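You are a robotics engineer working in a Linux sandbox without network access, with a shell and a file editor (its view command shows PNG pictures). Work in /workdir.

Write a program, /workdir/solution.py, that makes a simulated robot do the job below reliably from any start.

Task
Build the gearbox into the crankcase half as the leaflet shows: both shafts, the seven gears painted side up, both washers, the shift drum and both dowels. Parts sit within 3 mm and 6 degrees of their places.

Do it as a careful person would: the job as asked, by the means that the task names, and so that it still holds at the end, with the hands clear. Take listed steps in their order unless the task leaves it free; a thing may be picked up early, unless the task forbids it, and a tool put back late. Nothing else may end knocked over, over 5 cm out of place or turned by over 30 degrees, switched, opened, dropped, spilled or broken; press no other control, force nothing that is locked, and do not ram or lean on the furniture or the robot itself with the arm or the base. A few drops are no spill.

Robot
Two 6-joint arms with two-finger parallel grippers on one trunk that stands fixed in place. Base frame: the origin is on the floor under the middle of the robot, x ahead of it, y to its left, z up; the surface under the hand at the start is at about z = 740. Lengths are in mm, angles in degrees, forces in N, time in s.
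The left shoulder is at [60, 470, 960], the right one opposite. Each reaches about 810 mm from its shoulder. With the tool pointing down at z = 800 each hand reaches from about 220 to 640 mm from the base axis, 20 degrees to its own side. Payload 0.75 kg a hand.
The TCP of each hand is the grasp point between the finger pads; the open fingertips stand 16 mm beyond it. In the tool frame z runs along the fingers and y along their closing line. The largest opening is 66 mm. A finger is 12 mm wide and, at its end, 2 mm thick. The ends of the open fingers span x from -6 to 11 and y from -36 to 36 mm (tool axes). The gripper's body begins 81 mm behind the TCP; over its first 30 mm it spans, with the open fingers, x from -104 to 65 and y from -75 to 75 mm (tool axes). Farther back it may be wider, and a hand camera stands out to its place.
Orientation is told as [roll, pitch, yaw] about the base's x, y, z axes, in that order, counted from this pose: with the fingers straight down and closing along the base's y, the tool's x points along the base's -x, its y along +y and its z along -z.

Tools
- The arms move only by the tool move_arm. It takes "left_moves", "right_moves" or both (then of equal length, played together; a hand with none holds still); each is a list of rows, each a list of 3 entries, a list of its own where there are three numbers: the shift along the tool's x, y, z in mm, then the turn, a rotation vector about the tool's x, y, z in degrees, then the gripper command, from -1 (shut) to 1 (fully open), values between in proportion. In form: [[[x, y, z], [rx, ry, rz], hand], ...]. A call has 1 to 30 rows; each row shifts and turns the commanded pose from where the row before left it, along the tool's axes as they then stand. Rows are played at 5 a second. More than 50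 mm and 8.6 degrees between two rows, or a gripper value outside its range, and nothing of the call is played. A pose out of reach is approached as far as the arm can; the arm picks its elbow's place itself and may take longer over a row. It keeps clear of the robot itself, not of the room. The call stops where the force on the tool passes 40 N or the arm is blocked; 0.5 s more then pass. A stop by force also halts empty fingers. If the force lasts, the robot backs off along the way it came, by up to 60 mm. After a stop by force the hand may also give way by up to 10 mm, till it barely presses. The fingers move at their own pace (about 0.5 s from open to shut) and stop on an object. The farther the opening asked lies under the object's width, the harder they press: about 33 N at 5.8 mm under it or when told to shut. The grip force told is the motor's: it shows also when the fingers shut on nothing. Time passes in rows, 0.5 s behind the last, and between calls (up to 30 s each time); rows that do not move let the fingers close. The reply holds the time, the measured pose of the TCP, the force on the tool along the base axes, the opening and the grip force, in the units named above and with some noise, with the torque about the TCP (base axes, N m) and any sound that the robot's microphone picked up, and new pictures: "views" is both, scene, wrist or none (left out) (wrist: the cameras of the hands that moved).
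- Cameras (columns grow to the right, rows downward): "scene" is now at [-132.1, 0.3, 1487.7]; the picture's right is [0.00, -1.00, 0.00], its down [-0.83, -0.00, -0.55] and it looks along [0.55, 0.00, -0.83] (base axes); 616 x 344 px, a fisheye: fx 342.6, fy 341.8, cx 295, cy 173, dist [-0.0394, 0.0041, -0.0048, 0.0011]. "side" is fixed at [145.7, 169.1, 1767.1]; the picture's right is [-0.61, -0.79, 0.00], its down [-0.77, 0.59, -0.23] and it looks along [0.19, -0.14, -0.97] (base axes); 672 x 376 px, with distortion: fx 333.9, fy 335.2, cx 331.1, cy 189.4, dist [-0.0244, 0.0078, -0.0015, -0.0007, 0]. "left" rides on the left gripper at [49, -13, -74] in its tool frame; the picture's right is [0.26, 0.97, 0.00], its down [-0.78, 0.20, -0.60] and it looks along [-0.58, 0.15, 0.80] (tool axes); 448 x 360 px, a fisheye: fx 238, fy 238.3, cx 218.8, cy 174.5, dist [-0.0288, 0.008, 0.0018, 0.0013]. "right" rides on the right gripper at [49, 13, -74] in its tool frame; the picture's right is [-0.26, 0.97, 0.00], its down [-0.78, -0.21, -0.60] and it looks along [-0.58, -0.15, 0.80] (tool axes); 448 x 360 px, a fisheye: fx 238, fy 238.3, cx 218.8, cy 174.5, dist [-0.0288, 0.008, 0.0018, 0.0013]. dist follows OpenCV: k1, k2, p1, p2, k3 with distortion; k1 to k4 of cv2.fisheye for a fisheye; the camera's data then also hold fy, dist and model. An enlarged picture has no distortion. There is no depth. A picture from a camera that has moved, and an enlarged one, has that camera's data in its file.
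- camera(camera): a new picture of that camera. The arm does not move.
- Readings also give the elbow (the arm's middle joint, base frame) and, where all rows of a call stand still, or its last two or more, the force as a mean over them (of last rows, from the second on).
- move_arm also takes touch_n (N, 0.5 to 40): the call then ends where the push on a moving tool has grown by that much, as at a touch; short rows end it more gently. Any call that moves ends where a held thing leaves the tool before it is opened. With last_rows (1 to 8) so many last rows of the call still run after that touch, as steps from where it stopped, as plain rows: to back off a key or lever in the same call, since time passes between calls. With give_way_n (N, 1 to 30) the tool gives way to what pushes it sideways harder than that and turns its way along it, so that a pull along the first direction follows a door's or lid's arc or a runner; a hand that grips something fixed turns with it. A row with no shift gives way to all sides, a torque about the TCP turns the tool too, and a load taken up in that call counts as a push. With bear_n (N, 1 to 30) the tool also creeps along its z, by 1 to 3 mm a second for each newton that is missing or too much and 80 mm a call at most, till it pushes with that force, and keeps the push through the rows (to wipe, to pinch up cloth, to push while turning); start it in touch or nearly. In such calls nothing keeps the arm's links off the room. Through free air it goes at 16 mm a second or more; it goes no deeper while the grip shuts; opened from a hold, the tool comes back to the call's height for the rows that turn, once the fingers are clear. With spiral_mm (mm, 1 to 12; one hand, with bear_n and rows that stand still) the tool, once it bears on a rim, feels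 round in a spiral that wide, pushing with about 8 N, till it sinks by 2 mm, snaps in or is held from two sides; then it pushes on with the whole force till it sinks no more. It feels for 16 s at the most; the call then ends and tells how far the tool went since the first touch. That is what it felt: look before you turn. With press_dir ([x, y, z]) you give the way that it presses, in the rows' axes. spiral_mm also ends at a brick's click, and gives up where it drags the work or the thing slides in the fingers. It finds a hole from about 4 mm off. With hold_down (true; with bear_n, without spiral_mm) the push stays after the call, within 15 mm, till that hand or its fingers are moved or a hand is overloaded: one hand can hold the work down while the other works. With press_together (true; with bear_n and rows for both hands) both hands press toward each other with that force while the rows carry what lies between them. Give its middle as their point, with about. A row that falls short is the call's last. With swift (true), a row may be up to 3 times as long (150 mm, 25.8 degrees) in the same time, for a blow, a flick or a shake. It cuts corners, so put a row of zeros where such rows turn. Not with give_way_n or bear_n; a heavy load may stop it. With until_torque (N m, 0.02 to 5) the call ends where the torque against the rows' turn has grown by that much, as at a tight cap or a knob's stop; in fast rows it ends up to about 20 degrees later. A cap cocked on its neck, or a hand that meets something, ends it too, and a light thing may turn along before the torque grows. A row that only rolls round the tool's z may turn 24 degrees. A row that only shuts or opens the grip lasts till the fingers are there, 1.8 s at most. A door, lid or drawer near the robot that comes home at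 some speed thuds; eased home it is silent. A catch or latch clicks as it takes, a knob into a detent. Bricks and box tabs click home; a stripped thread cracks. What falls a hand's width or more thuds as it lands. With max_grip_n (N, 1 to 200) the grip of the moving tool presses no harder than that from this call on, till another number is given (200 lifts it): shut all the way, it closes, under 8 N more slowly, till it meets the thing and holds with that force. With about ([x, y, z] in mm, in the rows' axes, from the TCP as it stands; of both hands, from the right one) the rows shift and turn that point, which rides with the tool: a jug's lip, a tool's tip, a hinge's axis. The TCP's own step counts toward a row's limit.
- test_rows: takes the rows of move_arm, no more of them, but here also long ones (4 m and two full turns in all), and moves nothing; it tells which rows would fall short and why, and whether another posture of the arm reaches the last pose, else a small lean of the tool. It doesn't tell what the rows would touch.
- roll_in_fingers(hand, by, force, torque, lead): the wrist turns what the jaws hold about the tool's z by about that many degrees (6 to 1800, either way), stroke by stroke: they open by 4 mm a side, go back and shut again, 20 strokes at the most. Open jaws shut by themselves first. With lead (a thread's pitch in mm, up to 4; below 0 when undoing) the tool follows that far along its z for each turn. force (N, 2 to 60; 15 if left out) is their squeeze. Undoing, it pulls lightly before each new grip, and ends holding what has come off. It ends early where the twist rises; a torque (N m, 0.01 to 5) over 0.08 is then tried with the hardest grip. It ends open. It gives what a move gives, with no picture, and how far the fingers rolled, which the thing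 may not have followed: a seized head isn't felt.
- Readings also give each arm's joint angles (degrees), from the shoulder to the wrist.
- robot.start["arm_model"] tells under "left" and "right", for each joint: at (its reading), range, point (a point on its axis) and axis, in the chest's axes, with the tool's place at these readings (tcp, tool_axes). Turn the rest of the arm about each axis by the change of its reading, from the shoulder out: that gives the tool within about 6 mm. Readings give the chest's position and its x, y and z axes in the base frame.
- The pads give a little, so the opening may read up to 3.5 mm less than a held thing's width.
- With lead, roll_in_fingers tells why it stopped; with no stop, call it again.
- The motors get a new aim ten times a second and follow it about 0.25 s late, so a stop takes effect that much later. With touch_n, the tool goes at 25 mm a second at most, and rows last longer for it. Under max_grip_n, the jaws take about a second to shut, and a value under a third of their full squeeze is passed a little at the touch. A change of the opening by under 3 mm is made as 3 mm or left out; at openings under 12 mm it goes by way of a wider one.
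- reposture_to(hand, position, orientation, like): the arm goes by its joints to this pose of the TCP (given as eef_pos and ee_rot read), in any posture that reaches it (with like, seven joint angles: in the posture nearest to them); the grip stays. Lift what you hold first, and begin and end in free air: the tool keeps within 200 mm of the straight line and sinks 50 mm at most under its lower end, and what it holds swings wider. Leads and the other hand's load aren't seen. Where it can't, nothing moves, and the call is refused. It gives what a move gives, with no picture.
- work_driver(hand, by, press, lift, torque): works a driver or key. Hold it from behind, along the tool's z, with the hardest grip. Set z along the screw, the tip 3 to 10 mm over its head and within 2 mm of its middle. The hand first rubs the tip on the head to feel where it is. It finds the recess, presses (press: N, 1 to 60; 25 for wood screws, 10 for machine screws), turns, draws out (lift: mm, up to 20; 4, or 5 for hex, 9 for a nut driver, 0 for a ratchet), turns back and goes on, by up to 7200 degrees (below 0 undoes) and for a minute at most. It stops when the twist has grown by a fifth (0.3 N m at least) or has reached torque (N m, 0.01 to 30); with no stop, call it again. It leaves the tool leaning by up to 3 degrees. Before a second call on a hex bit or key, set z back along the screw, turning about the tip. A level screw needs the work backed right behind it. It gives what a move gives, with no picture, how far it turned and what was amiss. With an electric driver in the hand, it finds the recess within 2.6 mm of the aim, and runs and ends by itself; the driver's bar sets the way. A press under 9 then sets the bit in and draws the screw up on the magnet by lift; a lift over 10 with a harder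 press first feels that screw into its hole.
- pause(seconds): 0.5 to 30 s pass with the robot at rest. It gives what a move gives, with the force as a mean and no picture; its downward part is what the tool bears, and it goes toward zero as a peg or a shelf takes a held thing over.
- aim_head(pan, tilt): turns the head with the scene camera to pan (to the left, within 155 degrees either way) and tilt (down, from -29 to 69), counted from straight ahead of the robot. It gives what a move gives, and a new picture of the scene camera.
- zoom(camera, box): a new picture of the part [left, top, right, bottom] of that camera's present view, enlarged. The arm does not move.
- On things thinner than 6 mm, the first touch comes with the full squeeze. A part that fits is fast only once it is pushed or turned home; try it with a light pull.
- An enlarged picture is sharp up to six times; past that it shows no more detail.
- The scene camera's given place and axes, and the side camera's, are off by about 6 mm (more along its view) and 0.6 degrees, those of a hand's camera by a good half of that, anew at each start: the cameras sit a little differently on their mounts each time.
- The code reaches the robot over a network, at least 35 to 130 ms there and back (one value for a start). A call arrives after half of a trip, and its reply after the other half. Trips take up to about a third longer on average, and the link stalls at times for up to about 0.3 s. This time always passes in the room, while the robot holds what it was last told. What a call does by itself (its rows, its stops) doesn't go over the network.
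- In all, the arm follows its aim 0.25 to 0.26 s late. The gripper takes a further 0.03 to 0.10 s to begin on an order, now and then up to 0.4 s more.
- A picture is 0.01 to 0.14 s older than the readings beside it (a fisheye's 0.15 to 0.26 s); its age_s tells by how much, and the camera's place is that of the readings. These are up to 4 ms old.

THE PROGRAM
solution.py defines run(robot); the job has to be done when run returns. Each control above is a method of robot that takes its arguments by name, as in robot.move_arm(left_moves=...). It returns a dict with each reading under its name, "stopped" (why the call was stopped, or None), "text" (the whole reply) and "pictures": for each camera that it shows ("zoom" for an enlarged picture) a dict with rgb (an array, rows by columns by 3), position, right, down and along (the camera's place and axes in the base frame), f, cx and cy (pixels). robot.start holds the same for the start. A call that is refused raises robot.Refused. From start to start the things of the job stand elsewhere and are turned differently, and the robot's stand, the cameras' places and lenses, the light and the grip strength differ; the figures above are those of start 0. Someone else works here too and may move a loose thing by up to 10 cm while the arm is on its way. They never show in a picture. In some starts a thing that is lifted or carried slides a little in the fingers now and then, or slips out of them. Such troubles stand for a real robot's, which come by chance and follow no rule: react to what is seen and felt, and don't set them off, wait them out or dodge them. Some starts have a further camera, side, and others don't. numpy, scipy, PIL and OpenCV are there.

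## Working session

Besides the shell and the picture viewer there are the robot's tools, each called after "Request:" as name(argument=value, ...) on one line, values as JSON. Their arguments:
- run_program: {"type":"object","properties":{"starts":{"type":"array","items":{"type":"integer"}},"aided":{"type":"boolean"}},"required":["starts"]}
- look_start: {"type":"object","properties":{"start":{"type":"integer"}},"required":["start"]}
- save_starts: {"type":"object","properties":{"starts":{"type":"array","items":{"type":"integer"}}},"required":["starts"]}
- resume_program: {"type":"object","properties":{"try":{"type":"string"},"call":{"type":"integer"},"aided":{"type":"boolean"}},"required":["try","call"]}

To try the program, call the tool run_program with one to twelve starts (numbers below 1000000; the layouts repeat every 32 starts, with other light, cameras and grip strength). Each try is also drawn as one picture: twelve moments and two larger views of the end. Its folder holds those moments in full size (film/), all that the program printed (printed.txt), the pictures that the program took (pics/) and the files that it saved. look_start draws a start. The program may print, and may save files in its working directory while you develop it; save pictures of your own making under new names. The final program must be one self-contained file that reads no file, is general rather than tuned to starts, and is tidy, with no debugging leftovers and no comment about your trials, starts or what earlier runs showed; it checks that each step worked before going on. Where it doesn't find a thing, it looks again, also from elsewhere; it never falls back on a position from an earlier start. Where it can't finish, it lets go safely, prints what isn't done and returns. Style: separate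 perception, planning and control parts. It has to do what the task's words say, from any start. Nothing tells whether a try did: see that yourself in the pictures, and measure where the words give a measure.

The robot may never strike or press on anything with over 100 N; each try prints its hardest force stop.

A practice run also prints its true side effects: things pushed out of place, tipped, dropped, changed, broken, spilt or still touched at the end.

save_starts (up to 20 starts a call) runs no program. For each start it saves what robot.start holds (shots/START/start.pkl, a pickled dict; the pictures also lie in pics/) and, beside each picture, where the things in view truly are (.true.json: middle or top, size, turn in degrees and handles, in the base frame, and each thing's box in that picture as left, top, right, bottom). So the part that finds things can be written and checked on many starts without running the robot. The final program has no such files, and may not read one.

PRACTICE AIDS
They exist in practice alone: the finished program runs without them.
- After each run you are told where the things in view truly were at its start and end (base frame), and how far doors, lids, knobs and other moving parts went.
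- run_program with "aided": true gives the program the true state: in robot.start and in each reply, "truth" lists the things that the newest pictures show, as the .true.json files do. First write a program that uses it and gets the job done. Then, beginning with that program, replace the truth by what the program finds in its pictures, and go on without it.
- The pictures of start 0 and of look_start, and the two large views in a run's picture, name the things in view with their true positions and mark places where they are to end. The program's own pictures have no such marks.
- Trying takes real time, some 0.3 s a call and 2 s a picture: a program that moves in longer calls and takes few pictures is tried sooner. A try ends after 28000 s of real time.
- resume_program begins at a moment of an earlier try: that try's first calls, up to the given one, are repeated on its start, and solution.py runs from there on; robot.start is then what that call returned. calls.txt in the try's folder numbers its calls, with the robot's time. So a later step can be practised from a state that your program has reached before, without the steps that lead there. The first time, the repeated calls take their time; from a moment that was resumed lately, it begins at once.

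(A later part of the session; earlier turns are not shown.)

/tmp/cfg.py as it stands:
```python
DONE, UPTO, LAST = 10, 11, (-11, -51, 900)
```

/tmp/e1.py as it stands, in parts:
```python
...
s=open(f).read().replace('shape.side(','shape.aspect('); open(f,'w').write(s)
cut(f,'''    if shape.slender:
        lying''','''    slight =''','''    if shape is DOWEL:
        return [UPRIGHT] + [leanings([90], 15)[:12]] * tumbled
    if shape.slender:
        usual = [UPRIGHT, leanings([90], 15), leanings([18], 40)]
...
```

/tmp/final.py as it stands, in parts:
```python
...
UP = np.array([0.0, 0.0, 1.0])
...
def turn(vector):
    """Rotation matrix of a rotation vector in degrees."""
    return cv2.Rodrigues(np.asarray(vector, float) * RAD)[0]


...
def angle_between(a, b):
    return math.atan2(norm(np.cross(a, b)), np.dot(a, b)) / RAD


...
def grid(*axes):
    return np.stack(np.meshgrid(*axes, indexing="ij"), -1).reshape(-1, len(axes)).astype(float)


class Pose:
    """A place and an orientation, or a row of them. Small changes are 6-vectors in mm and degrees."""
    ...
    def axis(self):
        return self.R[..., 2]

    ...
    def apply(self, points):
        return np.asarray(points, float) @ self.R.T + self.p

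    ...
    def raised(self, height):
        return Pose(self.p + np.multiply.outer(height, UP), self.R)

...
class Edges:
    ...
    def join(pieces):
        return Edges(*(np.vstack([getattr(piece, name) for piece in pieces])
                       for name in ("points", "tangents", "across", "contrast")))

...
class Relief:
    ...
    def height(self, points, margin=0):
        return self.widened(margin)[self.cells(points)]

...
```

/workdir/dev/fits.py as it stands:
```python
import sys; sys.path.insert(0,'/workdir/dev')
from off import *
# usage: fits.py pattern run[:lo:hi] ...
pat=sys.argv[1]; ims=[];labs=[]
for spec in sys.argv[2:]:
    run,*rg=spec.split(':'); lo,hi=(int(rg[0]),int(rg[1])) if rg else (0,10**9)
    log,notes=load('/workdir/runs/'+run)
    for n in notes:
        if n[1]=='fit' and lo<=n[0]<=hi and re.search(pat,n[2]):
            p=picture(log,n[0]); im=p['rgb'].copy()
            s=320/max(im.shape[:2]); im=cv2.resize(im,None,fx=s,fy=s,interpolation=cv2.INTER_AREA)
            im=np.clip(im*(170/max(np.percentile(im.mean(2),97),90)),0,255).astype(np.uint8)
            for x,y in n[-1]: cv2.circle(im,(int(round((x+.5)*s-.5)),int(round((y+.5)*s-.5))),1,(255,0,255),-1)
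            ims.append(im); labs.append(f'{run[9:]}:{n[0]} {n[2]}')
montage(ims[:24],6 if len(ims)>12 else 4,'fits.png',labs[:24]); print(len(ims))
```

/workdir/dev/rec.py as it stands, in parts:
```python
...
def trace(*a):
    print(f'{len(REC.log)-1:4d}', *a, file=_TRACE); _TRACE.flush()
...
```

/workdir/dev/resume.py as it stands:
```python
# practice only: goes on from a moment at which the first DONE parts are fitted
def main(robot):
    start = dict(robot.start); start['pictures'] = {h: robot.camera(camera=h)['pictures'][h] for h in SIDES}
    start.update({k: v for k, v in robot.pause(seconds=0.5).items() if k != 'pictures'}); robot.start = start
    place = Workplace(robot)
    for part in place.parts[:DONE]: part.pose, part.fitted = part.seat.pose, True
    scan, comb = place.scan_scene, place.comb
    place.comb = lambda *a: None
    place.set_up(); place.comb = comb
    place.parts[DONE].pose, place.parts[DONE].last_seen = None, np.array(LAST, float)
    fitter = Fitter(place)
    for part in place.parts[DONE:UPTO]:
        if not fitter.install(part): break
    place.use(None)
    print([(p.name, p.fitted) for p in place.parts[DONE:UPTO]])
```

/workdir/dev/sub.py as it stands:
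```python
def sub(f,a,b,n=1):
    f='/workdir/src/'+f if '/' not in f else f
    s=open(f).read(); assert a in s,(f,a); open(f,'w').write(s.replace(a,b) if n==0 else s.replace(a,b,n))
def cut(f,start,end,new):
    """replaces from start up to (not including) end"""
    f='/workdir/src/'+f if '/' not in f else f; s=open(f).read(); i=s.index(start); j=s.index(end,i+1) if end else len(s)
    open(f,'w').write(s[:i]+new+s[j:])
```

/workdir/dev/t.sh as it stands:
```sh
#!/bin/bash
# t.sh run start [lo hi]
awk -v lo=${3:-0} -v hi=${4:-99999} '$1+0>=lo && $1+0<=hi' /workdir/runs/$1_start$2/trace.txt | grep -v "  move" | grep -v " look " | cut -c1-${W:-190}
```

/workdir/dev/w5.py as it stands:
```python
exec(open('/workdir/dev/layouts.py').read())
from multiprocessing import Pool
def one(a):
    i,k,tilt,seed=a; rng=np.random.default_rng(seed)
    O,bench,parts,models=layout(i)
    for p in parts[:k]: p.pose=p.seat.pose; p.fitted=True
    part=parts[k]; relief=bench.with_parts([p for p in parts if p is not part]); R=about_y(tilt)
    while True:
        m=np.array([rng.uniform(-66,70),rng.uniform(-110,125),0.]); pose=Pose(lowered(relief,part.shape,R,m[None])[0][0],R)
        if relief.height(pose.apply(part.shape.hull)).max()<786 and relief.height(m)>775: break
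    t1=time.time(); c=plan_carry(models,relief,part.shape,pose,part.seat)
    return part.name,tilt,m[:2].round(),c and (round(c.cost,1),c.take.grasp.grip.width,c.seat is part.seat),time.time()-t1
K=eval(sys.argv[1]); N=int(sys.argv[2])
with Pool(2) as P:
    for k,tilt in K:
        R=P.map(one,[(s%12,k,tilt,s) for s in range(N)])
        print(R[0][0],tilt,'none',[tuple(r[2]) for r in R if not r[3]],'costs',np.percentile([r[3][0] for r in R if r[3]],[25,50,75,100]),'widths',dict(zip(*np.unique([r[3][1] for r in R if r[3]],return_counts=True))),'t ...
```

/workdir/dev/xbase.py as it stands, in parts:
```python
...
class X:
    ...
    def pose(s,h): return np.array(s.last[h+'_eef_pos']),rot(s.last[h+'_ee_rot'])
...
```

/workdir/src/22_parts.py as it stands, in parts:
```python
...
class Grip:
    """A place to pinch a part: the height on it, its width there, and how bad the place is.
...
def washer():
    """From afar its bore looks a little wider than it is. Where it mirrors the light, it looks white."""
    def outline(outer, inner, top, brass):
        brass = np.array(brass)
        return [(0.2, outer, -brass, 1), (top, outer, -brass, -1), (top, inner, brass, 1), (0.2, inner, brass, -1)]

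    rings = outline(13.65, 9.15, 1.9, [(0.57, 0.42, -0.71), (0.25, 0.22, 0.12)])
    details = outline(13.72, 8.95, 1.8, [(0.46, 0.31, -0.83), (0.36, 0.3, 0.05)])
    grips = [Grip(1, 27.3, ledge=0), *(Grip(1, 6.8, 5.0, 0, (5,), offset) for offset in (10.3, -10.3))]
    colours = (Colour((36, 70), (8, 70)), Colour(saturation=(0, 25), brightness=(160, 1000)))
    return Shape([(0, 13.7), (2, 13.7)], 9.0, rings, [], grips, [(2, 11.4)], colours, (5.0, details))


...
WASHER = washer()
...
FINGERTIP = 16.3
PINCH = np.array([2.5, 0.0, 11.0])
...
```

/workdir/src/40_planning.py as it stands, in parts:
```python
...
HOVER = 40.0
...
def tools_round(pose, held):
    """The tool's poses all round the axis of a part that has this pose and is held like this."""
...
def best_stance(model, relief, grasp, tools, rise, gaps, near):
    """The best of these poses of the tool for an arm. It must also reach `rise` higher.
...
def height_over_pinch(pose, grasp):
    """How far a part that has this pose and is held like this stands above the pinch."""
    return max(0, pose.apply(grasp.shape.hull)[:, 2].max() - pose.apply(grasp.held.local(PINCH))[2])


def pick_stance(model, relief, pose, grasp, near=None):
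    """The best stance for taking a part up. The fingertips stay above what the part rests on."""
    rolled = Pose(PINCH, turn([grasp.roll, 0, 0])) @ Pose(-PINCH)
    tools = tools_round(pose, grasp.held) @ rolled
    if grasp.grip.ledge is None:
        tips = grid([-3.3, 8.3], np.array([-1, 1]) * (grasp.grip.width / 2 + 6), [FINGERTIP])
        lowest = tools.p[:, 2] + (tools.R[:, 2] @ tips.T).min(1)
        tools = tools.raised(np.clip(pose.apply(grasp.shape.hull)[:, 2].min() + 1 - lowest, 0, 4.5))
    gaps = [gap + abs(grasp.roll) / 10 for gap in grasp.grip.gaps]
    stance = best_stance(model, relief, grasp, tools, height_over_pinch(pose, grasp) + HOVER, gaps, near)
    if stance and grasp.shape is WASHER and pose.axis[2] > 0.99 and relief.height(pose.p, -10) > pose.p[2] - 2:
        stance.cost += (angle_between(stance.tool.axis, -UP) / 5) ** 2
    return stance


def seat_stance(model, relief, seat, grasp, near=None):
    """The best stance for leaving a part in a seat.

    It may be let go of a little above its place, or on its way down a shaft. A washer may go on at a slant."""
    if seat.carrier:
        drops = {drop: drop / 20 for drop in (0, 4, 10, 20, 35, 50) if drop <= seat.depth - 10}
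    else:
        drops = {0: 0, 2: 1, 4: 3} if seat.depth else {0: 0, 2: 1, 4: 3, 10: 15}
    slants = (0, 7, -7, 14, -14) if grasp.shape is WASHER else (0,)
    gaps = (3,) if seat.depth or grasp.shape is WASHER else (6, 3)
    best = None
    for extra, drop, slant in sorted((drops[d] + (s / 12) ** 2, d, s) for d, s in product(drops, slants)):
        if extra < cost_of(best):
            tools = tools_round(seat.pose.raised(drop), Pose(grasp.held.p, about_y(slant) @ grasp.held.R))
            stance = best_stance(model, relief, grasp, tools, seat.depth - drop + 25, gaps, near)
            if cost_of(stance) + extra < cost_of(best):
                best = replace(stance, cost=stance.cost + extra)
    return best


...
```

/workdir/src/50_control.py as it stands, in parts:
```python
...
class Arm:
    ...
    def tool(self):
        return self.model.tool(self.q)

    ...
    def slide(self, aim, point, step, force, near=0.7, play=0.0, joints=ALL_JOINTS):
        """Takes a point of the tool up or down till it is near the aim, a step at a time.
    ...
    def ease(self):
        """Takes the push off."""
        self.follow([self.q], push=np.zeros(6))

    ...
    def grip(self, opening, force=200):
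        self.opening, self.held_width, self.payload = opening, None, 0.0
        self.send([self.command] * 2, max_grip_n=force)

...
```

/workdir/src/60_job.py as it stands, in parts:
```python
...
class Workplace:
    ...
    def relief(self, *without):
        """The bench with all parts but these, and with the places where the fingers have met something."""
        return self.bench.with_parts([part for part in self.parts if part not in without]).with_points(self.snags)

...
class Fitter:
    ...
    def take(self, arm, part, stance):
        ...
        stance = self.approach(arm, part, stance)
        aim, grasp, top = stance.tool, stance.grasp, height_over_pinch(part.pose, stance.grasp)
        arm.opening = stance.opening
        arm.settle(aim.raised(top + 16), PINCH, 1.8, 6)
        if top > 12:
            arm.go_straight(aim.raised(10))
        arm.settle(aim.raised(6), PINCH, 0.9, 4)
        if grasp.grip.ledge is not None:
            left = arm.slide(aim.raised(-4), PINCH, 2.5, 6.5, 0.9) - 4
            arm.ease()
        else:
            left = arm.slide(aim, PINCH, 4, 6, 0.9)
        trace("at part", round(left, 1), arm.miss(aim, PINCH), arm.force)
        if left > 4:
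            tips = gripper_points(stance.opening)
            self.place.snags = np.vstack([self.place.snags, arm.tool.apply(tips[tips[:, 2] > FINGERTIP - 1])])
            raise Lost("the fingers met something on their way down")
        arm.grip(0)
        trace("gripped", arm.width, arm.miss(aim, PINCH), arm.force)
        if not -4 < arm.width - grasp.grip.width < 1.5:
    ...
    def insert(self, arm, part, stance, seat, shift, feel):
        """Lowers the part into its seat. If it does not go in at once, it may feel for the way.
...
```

Request:
resume_program(try="026_start91", call=446)

```text
start 91: the program ran to its end; ended at 1360 s after 278 calls; force stops 0; side effects: none; picture: runs/027_start91/film.png
truly, at the start (base frame, mm): main shaft middle [500.0, -105.0, 803.0], turned 90.0 degrees; countershaft middle [450.0, -155.0, 795.0], turned 90.0 degrees; red marked gear middle [451.0, 357.0, 748.0], turned -155.0 degrees; yellow marked gear middle [529.0, 265.0, 748.0], turned 12.0 degrees; green marked gear middle [255.0, 54.0, 748.0], turned 121.0 degrees; blue marked gear middle [363.0, 330.0, 748.0], turned 67.0 degrees; white marked gear middle [280.0, 290.0, 748.0], turned -135.0 degrees; orange marked gear middle [282.0, 222.0, 748.0], turned -123.0 degrees; purple marked gear middle [355.0, 263.0, 748.0], turned -51.0 degrees; thrust washer middle [256.0, -50.0, 741.0], turned 105.0 degrees; case dowel middle [274.0, 134.0, 750.0], turned -50.0 degrees; thrust washer middle [266.0, -143.0, 746.0], turned 85.0 degrees; case dowel middle [371.0, -205.0, 750.0], turned -159.0 degrees; shift drum middle [297.0, -225.0, 785.0], turned 118.0 degrees; yellow bullet plug middle [324.0, -286.0, 746.0], turned 0.0 degrees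; red bullet plug middle [252.0, -286.0, 746.0], turned 0.0 degrees
truly, at the end (base frame, mm): main shaft middle [415.0, 84.0, 825.0], turned 33.0 degrees; countershaft middle [415.0, 45.0, 817.0], turned 114.0 degrees; red marked gear middle [415.0, 45.0, 792.0], turned -60.0 degrees; yellow marked gear middle [415.0, 45.0, 807.0], turned -63.0 degrees; green marked gear middle [415.0, 46.0, 823.0], turned 41.0 degrees; blue marked gear middle [415.0, 45.0, 838.0], turned 57.0 degrees; white marked gear middle [415.0, 84.0, 807.0], turned 175.0 degrees; orange marked gear middle [414.0, 84.0, 823.0], turned -158.0 degrees; purple marked gear middle [415.0, 84.0, 838.0], turned -55.0 degrees; thrust washer middle [415.0, 84.0, 846.0], turned -145.0 degrees; case dowel middle [274.0, 134.0, 750.0], turned -50.0 degrees; thrust washer middle [368.0, -9.0, 781.0], turned -50.0 degrees; case dowel middle [371.0, -205.0, 750.0], turned -159.0 degrees; shift drum middle [297.0, -225.0, 785.0], turned 118.0 degrees; white bullet plug middle [288.0, -316.0, 746.0], turned 0.0 degrees; green bullet plug middle [360.0, -336.0, 746.0], turned 0.0 degrees
countershaft's washer: it cannot be taken as planned
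countershaft's washer: there is no way to take it
countershaft's washer: the fingers did not close on it
countershaft's washer: it left the fingers
countershaft's washer: it cannot be taken as planned
countershaft's washer: there is no way to take it
countershaft's washer: it cannot be taken as planned
countershaft's washer: there is no way to take it
[("countershaft's washer", False)]
calls 279 real 701 cpu 286 MB 535
```

```bash
cd /workdir; W=190 dev/t.sh 027 91 35 300 | grep -v "sighting\|comb"
```

```text
  56 inspected countershaft's washer [  0.  -38.8 846.1] 0.1 [ -0.39 -38.91 845.26] [ 0. -0.  1.]
  62 inspected countershaft's washer [-46.05 -92.94 781.01] 0.79 [-46.2  -93.17 781.02] [-0.  0.  1.]
  62 plan countershaft's washer left 1.0 0.1 lean 0 0 1 0.0 ('via', array([-152.,   95.,  740.]))
  68 measure countershaft's washer 81 88 59 87 0.86 [-45.64 -92.77 779.23] [ 0.03 -0.02  1.  ] moved [ 0.56  0.4  -0.79]
  70 TROUBLE countershaft's washer it cannot be taken as planned
  70 TROUBLE countershaft's washer there is no way to take it
  76 inspected countershaft's washer [-46.25 -93.04 781.01] 0.6 [-46.09 -93.03 781.01] [ 0. -0.  1.]
  82 inspected countershaft's washer [-46.98 -92.33 781.  ] 0.57 [-45.77 -93.38 781.15] [ 0.01 -0.01  1.  ]
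  88 plan countershaft's washer left 1.3 0.1 lean 0 0 1 0.0 ('via', array([-119.,    5.,  740.]))
  91 measure countershaft's washer 85 86 52 86 0.87 [-47.06 -93.09 779.95] [0.01 0.   1.  ] moved [-0.97 -0.07 -0.06]
  99 at part -0.6 [ 0.21 -0.5  -1.49] [-4.3  6.1  0.4]
 100 gripped 0.0 [-1.11  0.93 -1.5 ] [  7.9 -13.6   5.9]
 103 TROUBLE countershaft's washer the fingers did not close on it
 110 inspected countershaft's washer [-46.87 -92.47 781.  ] 0.46 [-46.9  -93.78 781.97] [ 0.01 -0.07  1.  ]
 116 inspected countershaft's washer [-47.37 -94.08 781.  ] 0.38 [-46.7  -92.9  781.96] [ 0.04 -0.06  1.  ]
 134 inspected countershaft's washer [ 161.03 -130.66  750.61] 0.29 [ 162.64 -122.58  752.64] [ 0.89 -0.04  0.46]
 174 plan countershaft's washer right 1.8 0.2 lean 4 7 1 0.0 ('via', array([-152.,  -55.,  740.]))
 180 measure countershaft's washer 56 80 63 82 0.7 [-48.01 -93.2  780.18] [-0.   -0.01  1.  ] moved [-1.09  0.51 -0.79]
 190 at part 0.2 [-0.02 -0.83 -0.24] [-1.9 -2.9  1.2]
 191 gripped 3.4 [-1.67 -1.85 -1.35] [-0.6 -4.7  0.3]
 192 STOPPED stopped in row 5 (right hand): the held thing left the tool; the commanded pose is now the measured one
 194 TROUBLE holding it left the fingers
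 197 TROUBLE countershaft's washer it left the fingers
 203 inspected countershaft's washer [-46.82 -93.4  783.04] 0.5 [-46.51 -92.93 781.15] [-0.01  0.01  1.  ]
 210 inspected countershaft's washer [-47.75 -93.83 781.02] 0.68 [-46.59 -93.77 781.88] [-0.05  0.04  1.  ]
 210 plan countershaft's washer left 1.6 0.1 lean 4 0 1 0.0 ('via', array([-152.,   95.,  740.]))
 216 measure countershaft's washer 69 88 61 87 0.83 [-46.23 -93.4  779.41] [-0.04  0.02  1.  ] moved [ 0.31  0.41 -1.48]
 218 TROUBLE countershaft's washer it cannot be taken as planned
 218 TROUBLE countershaft's washer there is no way to take it
 224 inspected countershaft's washer [-46.26 -92.92 781.02] 0.43 [-46.32 -93.91 781.93] [ 0.05 -0.05  1.  ]
 231 inspected countershaft's washer [-47.54 -93.43 782.35] 0.56 [-46.12 -92.97 782.  ] [ 0.05 -0.05  1.  ]
 263 inspected countershaft's washer [-216.5  -371.51  753.74] 0.07 [-209.63 -361.47  752.57] [-0.89  0.    0.45]
 269 plan countershaft's washer left 1.3 0.1 lean 3 7 1 0.0 ('via', array([-31., 185., 740.]))
 275 measure countershaft's washer 68 86 61 87 0.83 [-46.35 -93.68 779.22] [-0.04  0.03  1.  ] moved [-0.18 -0.77 -1.78]
 277 TROUBLE countershaft's washer it cannot be taken as planned
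 277 TROUBLE countershaft's washer there is no way to take it
```

```bash
cd /workdir; awk '($1+0>=92 && $1+0<=101)||($1+0>=181 && $1+0<=194)' runs/027_start91/trace.txt | cut -c1-200; python3 dev/fits.py washer 027_start91:60:280
```

```text
  92     move 1 [-41.81 -85.51 817.11] miss [-0.8   2.34 -3.14] F [-1.5  3.   3.2] lead [ 0.17 -0.2  -0.35 -0.17 -0.01  0.01] w 17.3
  93     move 1 [-42.77 -83.62 815.69] miss [0.5  0.02 0.68] F [ 4.1 -7.   1.4] lead [-0.15 -1.38 -0.14 -0.29  0.35 -0.43] w 17.3
  94     move 1 [-42.57 -83.14 803.28] miss [ 0.23 -0.37 -0.46] F [ 1.6 -3.5  3.6] lead [-0.18  0.01 -0.5  -0.07  0.28 -0.32] w 17.3
  95     move 1 [-42.7  -82.48 798.11] miss [ 0.42 -1.14  2.67] F [-9.4 17.2  0.8] lead [ 0.04 -0.57 -0.43 -0.26 -0.35 -0.14] w 17.3
  96     move 1 [-42.17 -83.45 795.7 ] miss [-0.05 -0.25 -0.1 ] F [-6.3 12.2  1.5] lead [ 0.05 -0.25 -0.82 -0.07  0.05 -0.11] w 17.3
  97     move 1 [-42.17 -83.55 795.7 ] miss [-0.05 -0.18 -2.5 ] F [-7.1 10.4  4.5] lead [ 0.07  0.03 -0.86 -0.18 -0.06  0.04] w 17.1
  98     move 1 [-42.07 -83.75 795.6 ] miss [-0.15  0.02 -2.4 ] F [ 1.2 -2.6 11.1] lead [ 0.04  0.08 -0.48 -0.18 -0.11 -0.08] w 16.9
  99     move 1 [-42.41 -83.27 797.74] miss [ 0.34 -0.48 -2.13] F [-4.3  6.1  0.4] lead [-0.04 -1.08 -0.4  -0.14 -0.2  -0.24] w 17.3
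  99 at part -0.6 [ 0.21 -0.5  -1.49] [-4.3  6.1  0.4]
 100 gripped 0.0 [-1.11  0.93 -1.5 ] [  7.9 -13.6   5.9]
 181     move 1 [-43.42 -85.97 814.16] miss [ 0.49  1.6  -0.4 ] F [ -6.3 -11.9   1.9] lead [ 0.17 -0.08 -1.26 -0.04  0.07 -0.24] w 16.4
 182     move 1 [-42.48 -83.94 812.29] miss [-0.19  0.03  1.49] F [ -9.9 -17.5   0.4] lead [ 0.2  -0.79 -0.2  -0.13 -0.28 -0.19] w 16.4
 183     move 1 [-42.   -83.47 806.22] miss [-0.63 -0.41 -2.93] F [2.4 3.7 3.8] lead [ 0.1   0.01 -0.6   0.05  0.16  0.18] w 16.4
 184     move 1 [-43.11 -82.97 804.03] miss [ 0.45 -0.93 -0.31] F [1.5 1.9 2.6] lead [ 0.07 -0.43  0.08 -0.   -0.35  0.1 ] w 16.4
 185     move 1 [-42.89 -82.81 801.83] miss [ 0.25 -1.07 -0.3 ] F [2.  3.  2.3] lead [-0.19 -0.29 -0.17  0.07 -0.03 -0.1 ] w 16.4
 186     move 1 [-42.47 -83.03 799.73] miss [-0.18 -0.85 -0.4 ] F [1.8 4.5 3.3] lead [-0.13 -0.32 -0.04  0.05 -0.15  0.16] w 16.4
 187     move 1 [-42.77 -83.26 797.44] miss [ 0.11 -0.63 -0.2 ] F [1.7 4.5 3.9] lead [-0.11 -0.28 -0.18  0.08 -0.09  0.1 ] w 16.4
 188     move 1 [-42.66 -83.18 797.13] miss [-0.   -0.71 -2.2 ] F [ 0.8  2.4 10.1] lead [-0.15 -0.03 -0.18  0.11 -0.21  0.09] w 16.7
 189     move 1 [-42.56 -83.08 797.13] miss [-0.12 -0.82 -2.5 ] F [ 2.1  6.1 11.8] lead [-0.12 -0.04  0.14  0.16 -0.45  0.2 ] w 16.9
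 190     move 1 [-42.66 -83.08 797.13] miss [0.1 0.  0. ] F [-1.9 -2.9  1.2] lead [ 0.03 -1.34 -0.61  0.05  0.1  -0.03] w 16.7
 190 at part 0.2 [-0.02 -0.83 -0.24] [-1.9 -2.9  1.2]
 191 gripped 3.4 [-1.67 -1.85 -1.35] [-0.6 -4.7  0.3]
 192 STOPPED stopped in row 5 (right hand): the held thing left the tool; the commanded pose is now the measured one
 194     move 8 [-42.01 -83.65 821.14] miss [-103.64   19.69  -41.46] F [0.6 1.1 2.4] lead [ 0.02 -0.34 -0.13 -0.06 -0.01  0.02] w 0.0
 194 TROUBLE holding it left the fingers
16
```

View /workdir/view/fits.png

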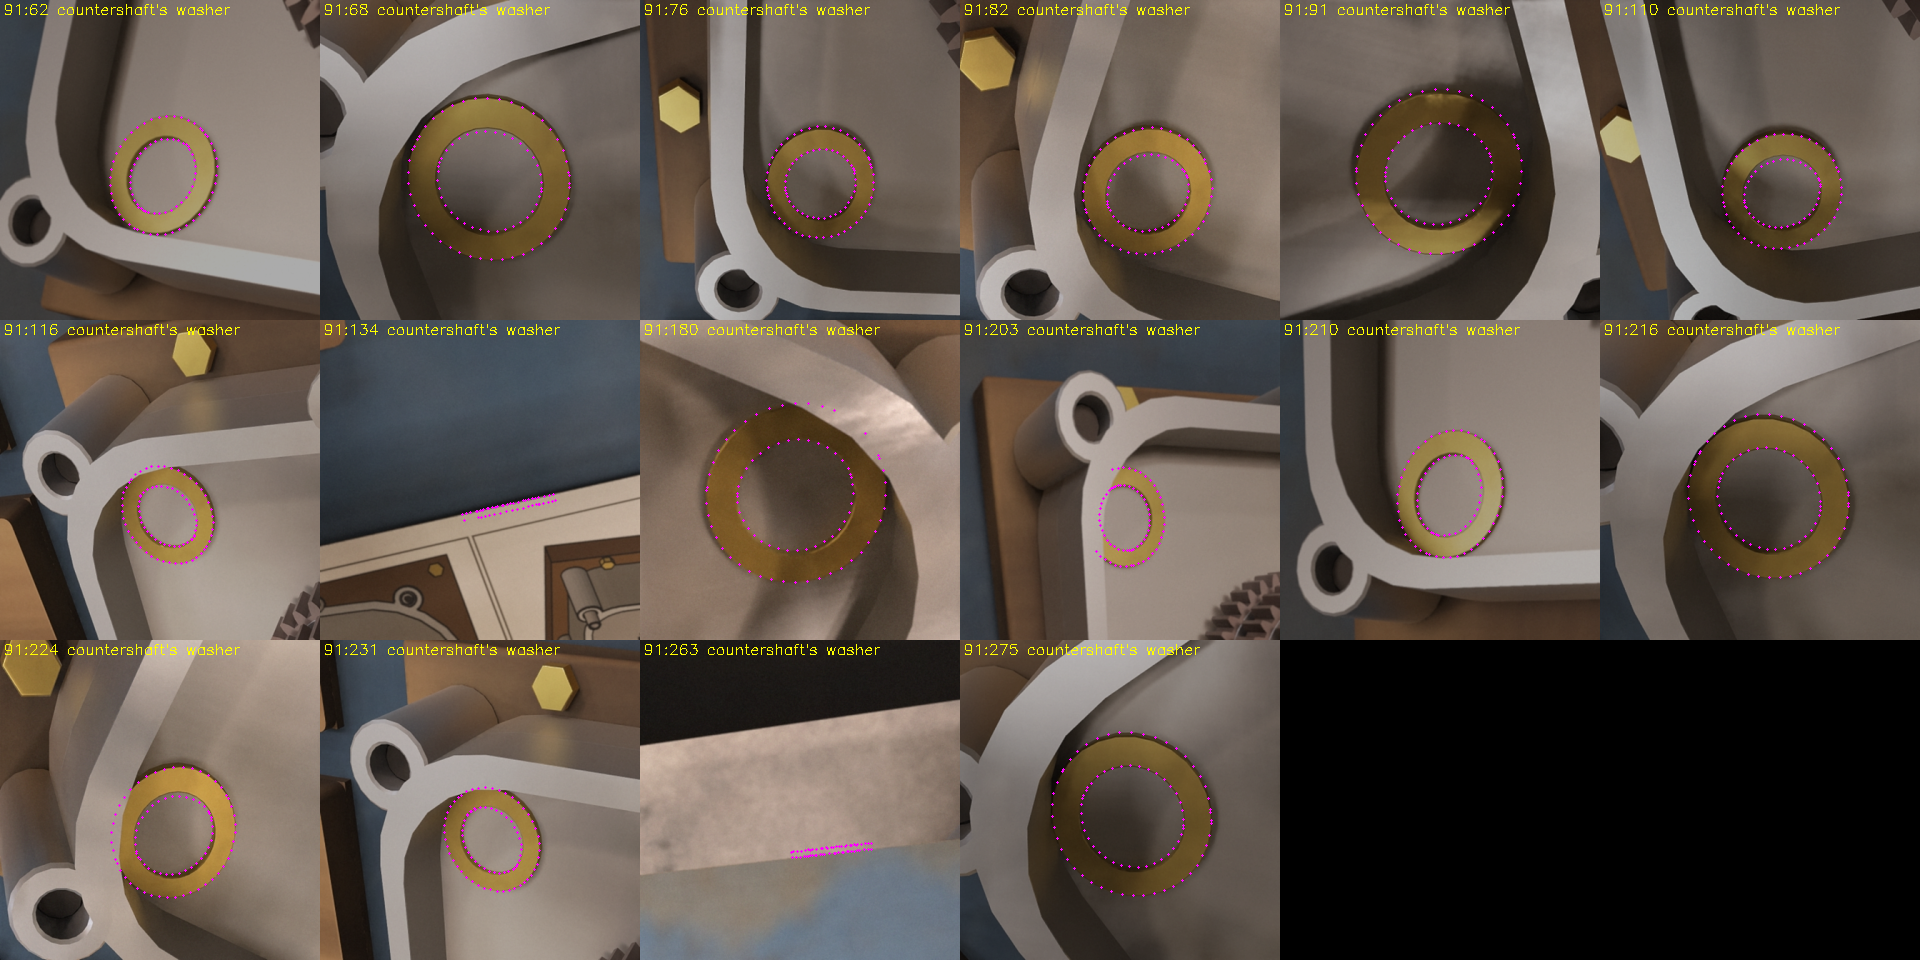

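```bash
cd /workdir; cat > dev/w6.py <<'EOF'
import glob,re,sys
import numpy as np
def vec(s): return np.array([float(x) for x in s.replace('[',' ').replace(']',' ').split()[:3]])
out=[]
for d in sorted(sum((glob.glob('/workdir/runs/'+p+'_*') for p in sys.argv[1:]),[])):
    try: L=open(d+'/trace.txt').read().split('\n')
    except Exception: continue
    for i,l in enumerate(L):
        if ' at part ' in l and 'gripped' in L[i+1]:
            plan=[x for x in L[:i] if ' plan ' in x][-1]
            if 'washer' not in plan: continue
            meas=[x for x in L[:i] if ' measure ' in x][-1]; src=vec(meas[meas.index('['):])
            a,b=L[i-2],L[i-1]; rise=vec(b[b.index('['):])[2]-vec(a[a.index('['):])[2]; F=vec(a[a.index(' F ')+2:])[2]
            m0=vec(l[l.index('['):])[2]; g=L[i+1]; m1=vec(g[g.index('['):])[2]; w=float(g.split()[2])
            nxt=' '.join(x for x in L[i+2:i+8] if 'TROUBLE' in x)[:60]
            out.append((round(rise,1),round(m0-m1,1),float(l.split()[3]),round(F),w,round(src[2]),d[-11:],l.split()[0],nxt))
print(len(out),np.percentile([o[0] for o in out],[10,50,90]),np.percentile([o[1] for o in out],[10,50,90]),np.percentile([o[3] for o in out],[10,50,90]))
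for o in out:
    if o[0]>0.6 or o[4]<25 or o[-1]: print(*o)
EOF
python3 dev/w6.py 016 017 020 023 024 025 026 027 | cut -c1-150; grep -c "cannot be taken as planned" runs/02[456]*/trace.txt | grep -v ":0"; for f in runs/02[456]*/trace.txt; do grep -B3 "cannot be taken as planned" $f | grep " measure " | cut -c1-150; done
```

```text
121 [-0.1  0.   0.2] [0.  0.1 0.3] [ 4. 12. 18.]
0.0 -0.0 -4.6 2 0.0 747 016_start18 513  515 TROUBLE main shaft's washer the fingers did not close o
-0.1 0.2 -4.1 3 0.0 747 016_start18 532  534 TROUBLE main shaft's washer the fingers did not close o
-0.1 0.0 -3.9 3 0.0 746 016_start18 549  551 TROUBLE main shaft's washer the fingers did not close o
0.1 -0.1 -4.1 4 0.0 746 016_start18 569  571 TROUBLE main shaft's washer the fingers did not close o
-0.1 0.2 -3.1 4 0.0 746 016_start18 586  588 TROUBLE main shaft's washer the fingers did not close o
-0.0 0.0 -4.6 3 0.0 747 016_start18 604  606 TROUBLE main shaft's washer the fingers did not close o
-0.3 0.6 -5.0 3 0.0 746 016_start18 622  624 TROUBLE main shaft's washer the fingers did not close o
0.2 -0.1 -4.5 2 0.0 746 016_start18 640  642 TROUBLE main shaft's washer the fingers did not close o
0.1 1.2 -0.5 14 5.9 745 020_start53 547  551 TROUBLE main shaft's washer the fingers did not close o
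0.2 0.2 0.4 16 26.2 740 24_start108 370  374 TROUBLE holding it left the fingers  377 TROUBLE counte
0.2 0.3 -1.6 9 26.2 782 24_start108 426  430 TROUBLE holding it left the fingers  433 TROUBLE main s
0.2 0.0 0.2 12 26.1 740 25_start140 438  442 TROUBLE holding it left the fingers  445 TROUBLE main s
1.0 0.0 -3.5 4 26.3 747 025_start67 434 
2.6 0.1 -0.5 8 0.0 740 026_start91 374  378 TROUBLE main shaft's washer the fingers did not close o
0.1 -0.3 -3.2 5 25.9 747 026_start91 439  443 TROUBLE holding it left the fingers  446 TROUBLE counte
2.1 0.0 -0.6 11 0.0 780 027_start91 99  103 TROUBLE countershaft's washer the fingers did not close
0.0 1.1 0.2 12 3.4 780 027_start91 190  194 TROUBLE holding it left the fingers  197 TROUBLE counte
runs/024_start102/trace.txt:1
runs/025_start72/trace.txt:1
runs/025_start73/trace.txt:1
runs/026_start81/trace.txt:3
 485 measure main shaft's washer 87 87 65 87 0.9 [-119.34  -23.72  739.71] [-0. -0.  1.] moved [-0.34  1.28 -0.29]
 218 measure yellow gear 68 84 145 183 0.76 [103.29 185.62 738.41] [ 0. -0.  1.] moved [-0.17  1.47 -1.65]
 644 measure countershaft's washer 82 87 63 87 0.83 [-154.88 -165.81  739.76] [0. 0. 1.] moved [-0.98  0.77 -0.29]
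 156 measure red gear 54 84 70 84 0.77 [ 90.06 236.35 738.43] [ 0.01 -0.    1.  ] moved [-0.36  0.63 -1.64]
 161 measure red gear 60 84 80 84 0.78 [ 90.1  236.38 738.14] [ 0.01 -0.    1.  ] moved [ 0.04  0.02 -0.29]
 449 measure main shaft's washer 86 86 69 86 0.9 [-118.1   -26.07  739.57] [-0. -0.  1.] moved [ 0.9  -1.07 -0.43]
```

```bash
cd /workdir; python3 - <<'EOF'
import sys; sys.path.insert(0,'/workdir/dev')
from sub import *
cut('40_planning.py','def pick_stance(','def seat_stance(','''def pick_stance(model, relief, pose, grasp, near=None):
    """The best stance for taking a part up. The fingertips stay above what the part rests on.

    Where the part is seen a little under its ground, it is the ground that lies lower than it was thought to."""
    hull = pose.apply(grasp.shape.hull)
    sunk = (relief.height(hull, -2) - hull[:, 2]).max()
    sunk = sunk if 0 < sunk < 3 else 0
    tools = tools_round(pose, grasp.held) @ Pose(PINCH, turn([grasp.roll, 0, 0])) @ Pose(-PINCH)
    if grasp.grip.ledge is None:
        tips = grid([-3.3, 8.3], np.array([-1, 1]) * (grasp.grip.width / 2 + 6), [FINGERTIP])
        lowest = tools.p[:, 2] + (tools.R[:, 2] @ tips.T).min(1)
        tools = tools.raised(np.clip(hull[:, 2].min() + 1 - lowest, 0, 4.5))
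    gaps = [gap + abs(grasp.roll) / 10 for gap in grasp.grip.gaps]
    stance = best_stance(model, relief, grasp, tools.raised(sunk), height_over_pinch(pose, grasp) + HOVER, gaps, near)
    if stance is None:
        return None
    if grasp.shape is WASHER and pose.axis[2] > 0.99 and relief.height(pose.p, -10) > pose.p[2] - 2:
        stance.cost += (angle_between(stance.tool.axis, -UP) / 5) ** 2
    return replace(stance, tool=stance.tool.raised(-sunk))


''')
sub('60_job.py','''            left = arm.slide(aim.raised(-4), PINCH, 2.5, 6.5, 0.9) - 4
            arm.ease()
''','''            left = arm.slide(aim.raised(-4), PINCH, 2.5, 6.5, 0.9) - 4
            if not grasp.grip.offset:
                arm.ease()
''')
sub('22_parts.py','Grip(1, 6.8, 5.0, 0, (5,), offset) for offset in (10.3, -10.3)','Grip(1, 6.0, 5.0, 0, (5,), offset) for offset in (10.7, -10.7)')
EOF
dev/mk.sh dev/base.py /tmp/cfg.py dev/resume.py
```

```text
(no output)
```

Request:
resume_program(try="026_start91", call=446)

```text
start 91: the program ran to its end; ended at 879 s after 119 calls; force stops 0; side effects: none; picture: runs/028_start91/film.png
truly, at the start (base frame, mm): main shaft middle [500.0, -105.0, 803.0], turned 90.0 degrees; countershaft middle [450.0, -155.0, 795.0], turned 90.0 degrees; red marked gear middle [451.0, 357.0, 748.0], turned -155.0 degrees; yellow marked gear middle [529.0, 265.0, 748.0], turned 12.0 degrees; green marked gear middle [255.0, 54.0, 748.0], turned 121.0 degrees; blue marked gear middle [363.0, 330.0, 748.0], turned 67.0 degrees; white marked gear middle [280.0, 290.0, 748.0], turned -135.0 degrees; orange marked gear middle [282.0, 222.0, 748.0], turned -123.0 degrees; purple marked gear middle [355.0, 263.0, 748.0], turned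 -51.0 degrees; thrust washer middle [256.0, -50.0, 741.0], turned 105.0 degrees; case dowel middle [274.0, 134.0, 750.0], turned -50.0 degrees; thrust washer middle [266.0, -143.0, 746.0], turned 85.0 degrees; case dowel middle [371.0, -205.0, 750.0], turned -159.0 degrees; shift drum middle [297.0, -225.0, 785.0], turned 118.0 degrees; yellow bullet plug middle [324.0, -286.0, 746.0], turned 0.0 degrees; red bullet plug middle [252.0, -286.0, 746.0], turned 0.0 degrees
truly, at the end (base frame, mm): main shaft middle [415.0, 84.0, 825.0], turned 33.0 degrees; countershaft middle [415.0, 45.0, 817.0], turned 114.0 degrees; red marked gear middle [415.0, 45.0, 792.0], turned -60.0 degrees; yellow marked gear middle [415.0, 45.0, 807.0], turned -63.0 degrees; green marked gear middle [415.0, 46.0, 823.0], turned 41.0 degrees; blue marked gear middle [415.0, 45.0, 838.0], turned 57.0 degrees; purple marked gear middle [415.0, 84.0, 838.0], turned -55.0 degrees; thrust washer middle [415.0, 84.0, 846.0], turned -145.0 degrees; case dowel middle [274.0, 134.0, 750.0], turned -50.0 degrees; thrust washer middle [415.0, 45.0, 846.0], turned -52.0 degrees; case dowel middle [371.0, -205.0, 750.0], turned -159.0 degrees; shift drum middle [297.0, -225.0, 785.0], turned 118.0 degrees; white bullet plug middle [288.0, -316.0, 746.0], turned 0.0 degrees; green bullet plug middle [360.0, -336.0, 746.0], turned 0.0 degrees; red bullet plug middle [252.0, -286.0, 746.0], turned 0.0 degrees; yellow bullet plug middle [324.0, -286.0, 746.0], turned 0.0 degrees
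[("countershaft's washer", np.True_)]
calls 120 real 200 cpu 62 MB 270
```

```bash
cd /workdir; W=170 dev/t.sh 028 91 55 300 | grep -v "sighting\|comb"; time OMP_NUM_THREADS=1 python3 dev/w5.py "[(6,0),(8,0),(5,0),(2,0),(6,180),(8,180)]" 24 | sed 's/np.float64//g; s/np.int64//g'
```

```text
  56 inspected countershaft's washer [  0.  -38.8 846.1] 0.11 [ -0.39 -38.91 845.15] [-0. -0.  1.]
  62 inspected countershaft's washer [-45.98 -92.94 781.  ] 0.79 [-46.03 -93.16 781.03] [-0.  0.  1.]
  62 plan countershaft's washer left 1.0 0.0 lean 0 0 1 0.0 ('via', array([-152.,   95.,  740.]))
  68 measure countershaft's washer 77 85 60 86 0.85 [-46.02 -92.61 779.68] [-0.03  0.02  1.  ] moved [ 0.01  0.55 -0.35]
  75 at part -0.5 [0.5  0.07 0.47] [-2.7  2.7 10.5]
  76 gripped 5.0 [-0.01  2.14  0.35] [-3.4  3.6  8.1]
  78 replanned 1.0 [ 1.02 -0.72  1.61  0.14  0.2   0.  ]
  88 plan countershaft's washer left 0.1 1.0 lean 0 0 1 0.0 
  91 measure countershaft's washer 88 88 70 88 0.9 [-151.51   97.32  740.61] [-0.  0.  1.] moved [0.49 2.32 0.61]
 100 at part -0.9 [-0.37 -0.39  0.71] [1.4 0.4 5.8]
 101 gripped 26.1 [0.04 0.26 0.71] [-0.3 -2.3  0.7]
 105 held countershaft's washer 68 79 shift [-0.22  0.65 -0.71] turn [ 0.38  0.17 -0.  ] w 26.1
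 105 replanned 1.2 [-0.68 -0.34  2.6  -0.01 -0.5  -0.  ]
 110 over mouth [-0.07  0.11 -4.59]
 111 entered 0 [ 0.29 -0.36  4.62] [-3.7  7.2  0.8]
 113 down 0.1 [-0.59 -0.2  -0.09] [ 1.8 -0.9  3.5]
 118 seated countershaft's washer 35 35 0.44 [0.17 0.1  0.93] [-0.  0.  1.]
white gear 0 none [((52.0), (-43.0)), ((47.0), (-25.0))] costs [ 1.73  2.5   4.5  11.5 ] widths {(27): (22)} t 4.5
purple gear 0 none [] costs [0.67 1.45 2.7  7.8 ] widths {(23.2): (1), (41.0): (23)} t 1.9
blue gear 0 none [((52.0), (-43.0)), ((47.0), (-25.0))] costs [1.1  1.35 2.55 8.  ] widths {(23.2): (1), (36.0): (21)} t 2.8
red gear 0 none [] costs [0.97 2.15 2.88 8.8 ] widths {(23.2): (2), (56.0): (22)} t 2.1
white gear 180 none [((45.0), (-88.0)), ((52.0), (-43.0)), ((47.0), (-25.0)), ((49.0), (-72.0))] costs [20.62 25.55 26.32 33.6 ] widths {(27): (20)} t 7.1
purple gear 180 none [((45.0), (-88.0)), ((49.0), (-72.0)), ((40.0), (32.0))] costs [19.  25.7 26.1 33.6] widths {(41): (21)} t 6.4
real	5m30.113s
user	9m38.653s
sys	0m2.390s
```

```bash
cd /workdir; cat dev/final.py; python3 dev/final.py; cat > dev/unused.py <<'EOF'
import ast,sys,collections
src=open('/workdir/solution.py').read(); tree=ast.parse(src)
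loads=collections.Counter()
for n in ast.walk(tree):
    if isinstance(n,ast.Name) and isinstance(n.ctx,ast.Load): loads[n.id]+=1
    if isinstance(n,ast.Attribute) and isinstance(n.ctx,ast.Load): loads[n.attr]+=1
    if isinstance(n,ast.keyword): loads['kw:'+str(n.arg)]+=1
for n in ast.walk(tree):
    if isinstance(n,(ast.FunctionDef,ast.ClassDef)) and not loads[n.name] and not n.name.startswith('__'): print('unused def',n.name)
    if isinstance(n,ast.Attribute) and isinstance(n.ctx,ast.Store) and not loads[n.attr]: print('unused attr',n.attr,n.lineno)
    if isinstance(n,(ast.Import,ast.ImportFrom)):
        for a in n.names:
            if not loads[(a.asname or a.name)]: print('unused import',a.name)
    if isinstance(n,ast.FunctionDef):
        L={m.id for m in ast.walk(n) if isinstance(m,ast.Name) and isinstance(m.ctx,ast.Load)}
        for m in ast.walk(n):
            if isinstance(m,ast.Name) and isinstance(m.ctx,ast.Store) and m.id not in L and m.id!='_': print('unused local',n.name,m.id)
        for a in n.args.args:
            if a.arg not in L and a.arg not in('self','_','cls'): print('unused arg',n.name,a.arg)
for n in tree.body:
    if isinstance(n,ast.Assign):
        for m in ast.walk(n):
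            if isinstance(m,ast.Name) and isinstance(m.ctx,ast.Store) and not loads[m.id]: print('unused global',m.id)
EOF
python3 dev/unused.py; sed -n 100,170p src/10_geometry.py
```

```text
import re,glob,sys
out=[]
for f in sorted(glob.glob('/workdir/src/*.py')):
    for l in open(f):
        if re.match(r'\s*(trace|show)\(',l): continue
        out.append(l)
s=''.join(out).replace('def main(robot):','def run(robot):')
open(sys.argv[1] if len(sys.argv)>1 else '/workdir/solution.py','w').write(s)
for n,l in enumerate(s.split('\n')):
    if len(l)>120: print(n+1,len(l),l.strip()[:60])
430 125 for z, radius, tangents in [(0, tips - 1.5, out), (11.9, tip
1254 122 return sample(view.tint(side.colours), view.project(origins[
1305 131 for yaw, tilt in grid([-6, -3, 0, 3, 6], [0]) if flat else g
1736 121 best = plan_aside(takes(pose, goal, 57), relief, spare_seats
2247 123 view = self.view_of(hull[hull[:, 2] > middle[2]], middle + (
2379 126 return min(norm((other.middle - place)[:2]) for place in (pa
2396 122 clearing = gain > 2 and plan_clearing(self.models, self.plac
unused local find_case camera
unused def run
unused def on_level
unused local feel_in reply
FOREARM = 300.0
WRIST_TO_TCP = 199.7
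JOINT_LOW = np.array([-124.0, -64.0, 18.0, -154.0, 10.0, -172.0])
JOINT_HIGH = np.array([154.0, 70.0, 164.0, 154.0, 124.0, 172.0])
JOINT_STIFFNESS = np.array([43, 220, 200, 10, 37, 10]) * 1000 * RAD**2  # N mm a square degree
SHOULDER_TORQUE = 17.0  # N m, the most that the shoulder can raise


def shoulder(hand):
    return SHOULDER * [1, SIDES[hand], 1]


def forward(hand, q):
    """The tool's pose at these joint angles, with each joint's axis and pivot (base frame)."""
    s = SIDES[hand]
    waist = about_z(-s * q[0])
    upper = waist @ about_y(q[1])
    fore = upper @ about_y(q[2])
    rolled = fore @ about_z(-s * q[3])
    bent = rolled @ about_y(q[4])
    root = shoulder(hand)
    elbow = root + upper @ UPPER_ARM
    wrist = elbow + fore[:, 2] * FOREARM
    tool = Pose(wrist + bent[:, 2] * WRIST_TO_TCP, bent @ about_z(-s * q[5]))
    axes = [-s * UP, waist[:, 1], waist[:, 1], -s * fore[:, 2], rolled[:, 1], -s * bent[:, 2]]
    return tool, np.array(axes), np.array([root, root, elbow, elbow, wrist, wrist])


def inverse(hand, tool):
    """Joint angles (elbow up) for a tool pose in the base frame. If it is too far, they pass the limits."""
    s = SIDES[hand]
    x, y, z = (tool.along(-WRIST_TO_TCP) - shoulder(hand)).T
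    reach, upper = np.hypot(x, y), norm(UPPER_ARM)
    bend = np.arccos(np.clip((reach**2 + z**2 - upper**2 - FOREARM**2) / (2 * upper * FOREARM), -1, 1))
    rise = np.arctan2(reach, z) - np.arctan2(FOREARM * np.sin(bend), upper + FOREARM * np.cos(bend))
    crank, azimuth = math.atan2(UPPER_ARM[0], UPPER_ARM[2]), np.arctan2(y, x)
    forearm = Rotation.from_euler("ZY", np.stack([azimuth, rise + bend], -1)).as_matrix()
    xs, ys, zs = (forearm.swapaxes(-1, -2) @ tool.R).T
    return np.degrees([-s * azimuth, rise - crank, bend + crank, -s * np.arctan2(zs[1], zs[0]),
                       np.arccos(np.clip(zs[2], -1, 1)), -s * np.arctan2(ys[2], -xs[2])]).T


def gravity_loads(hand, q):
    """The torques (N m) on the joints from the arm's own weight, and from each newton in the hand."""
    def levers(place):
        return (np.cross(UP, place - pivots) * axes).sum(1) / 1000

    tool, axes, pivots = forward(hand, q)
    own = np.zeros(6)
    for place, weight, borne_by in [(pivots[2], 9.0, 2), (pivots[4], 9.0, 4), (tool.along(-90), 10.8, 6)]:
        own[:borne_by] += weight * levers(place)[:borne_by]
    return own, levers(tool.p)


def within_limits(q, margin=0.0):
    return ((q > JOINT_LOW + margin) & (q < JOINT_HIGH - margin)).all(-1)


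def tool_turn(heading, tilt):
    """Fingers down, hand camera behind them as seen along the heading, then tilted forward.

    The closing line of the fingers stays level."""
    return about_z(heading) @ about_y(-tilt) @ FINGERS_DOWN
```

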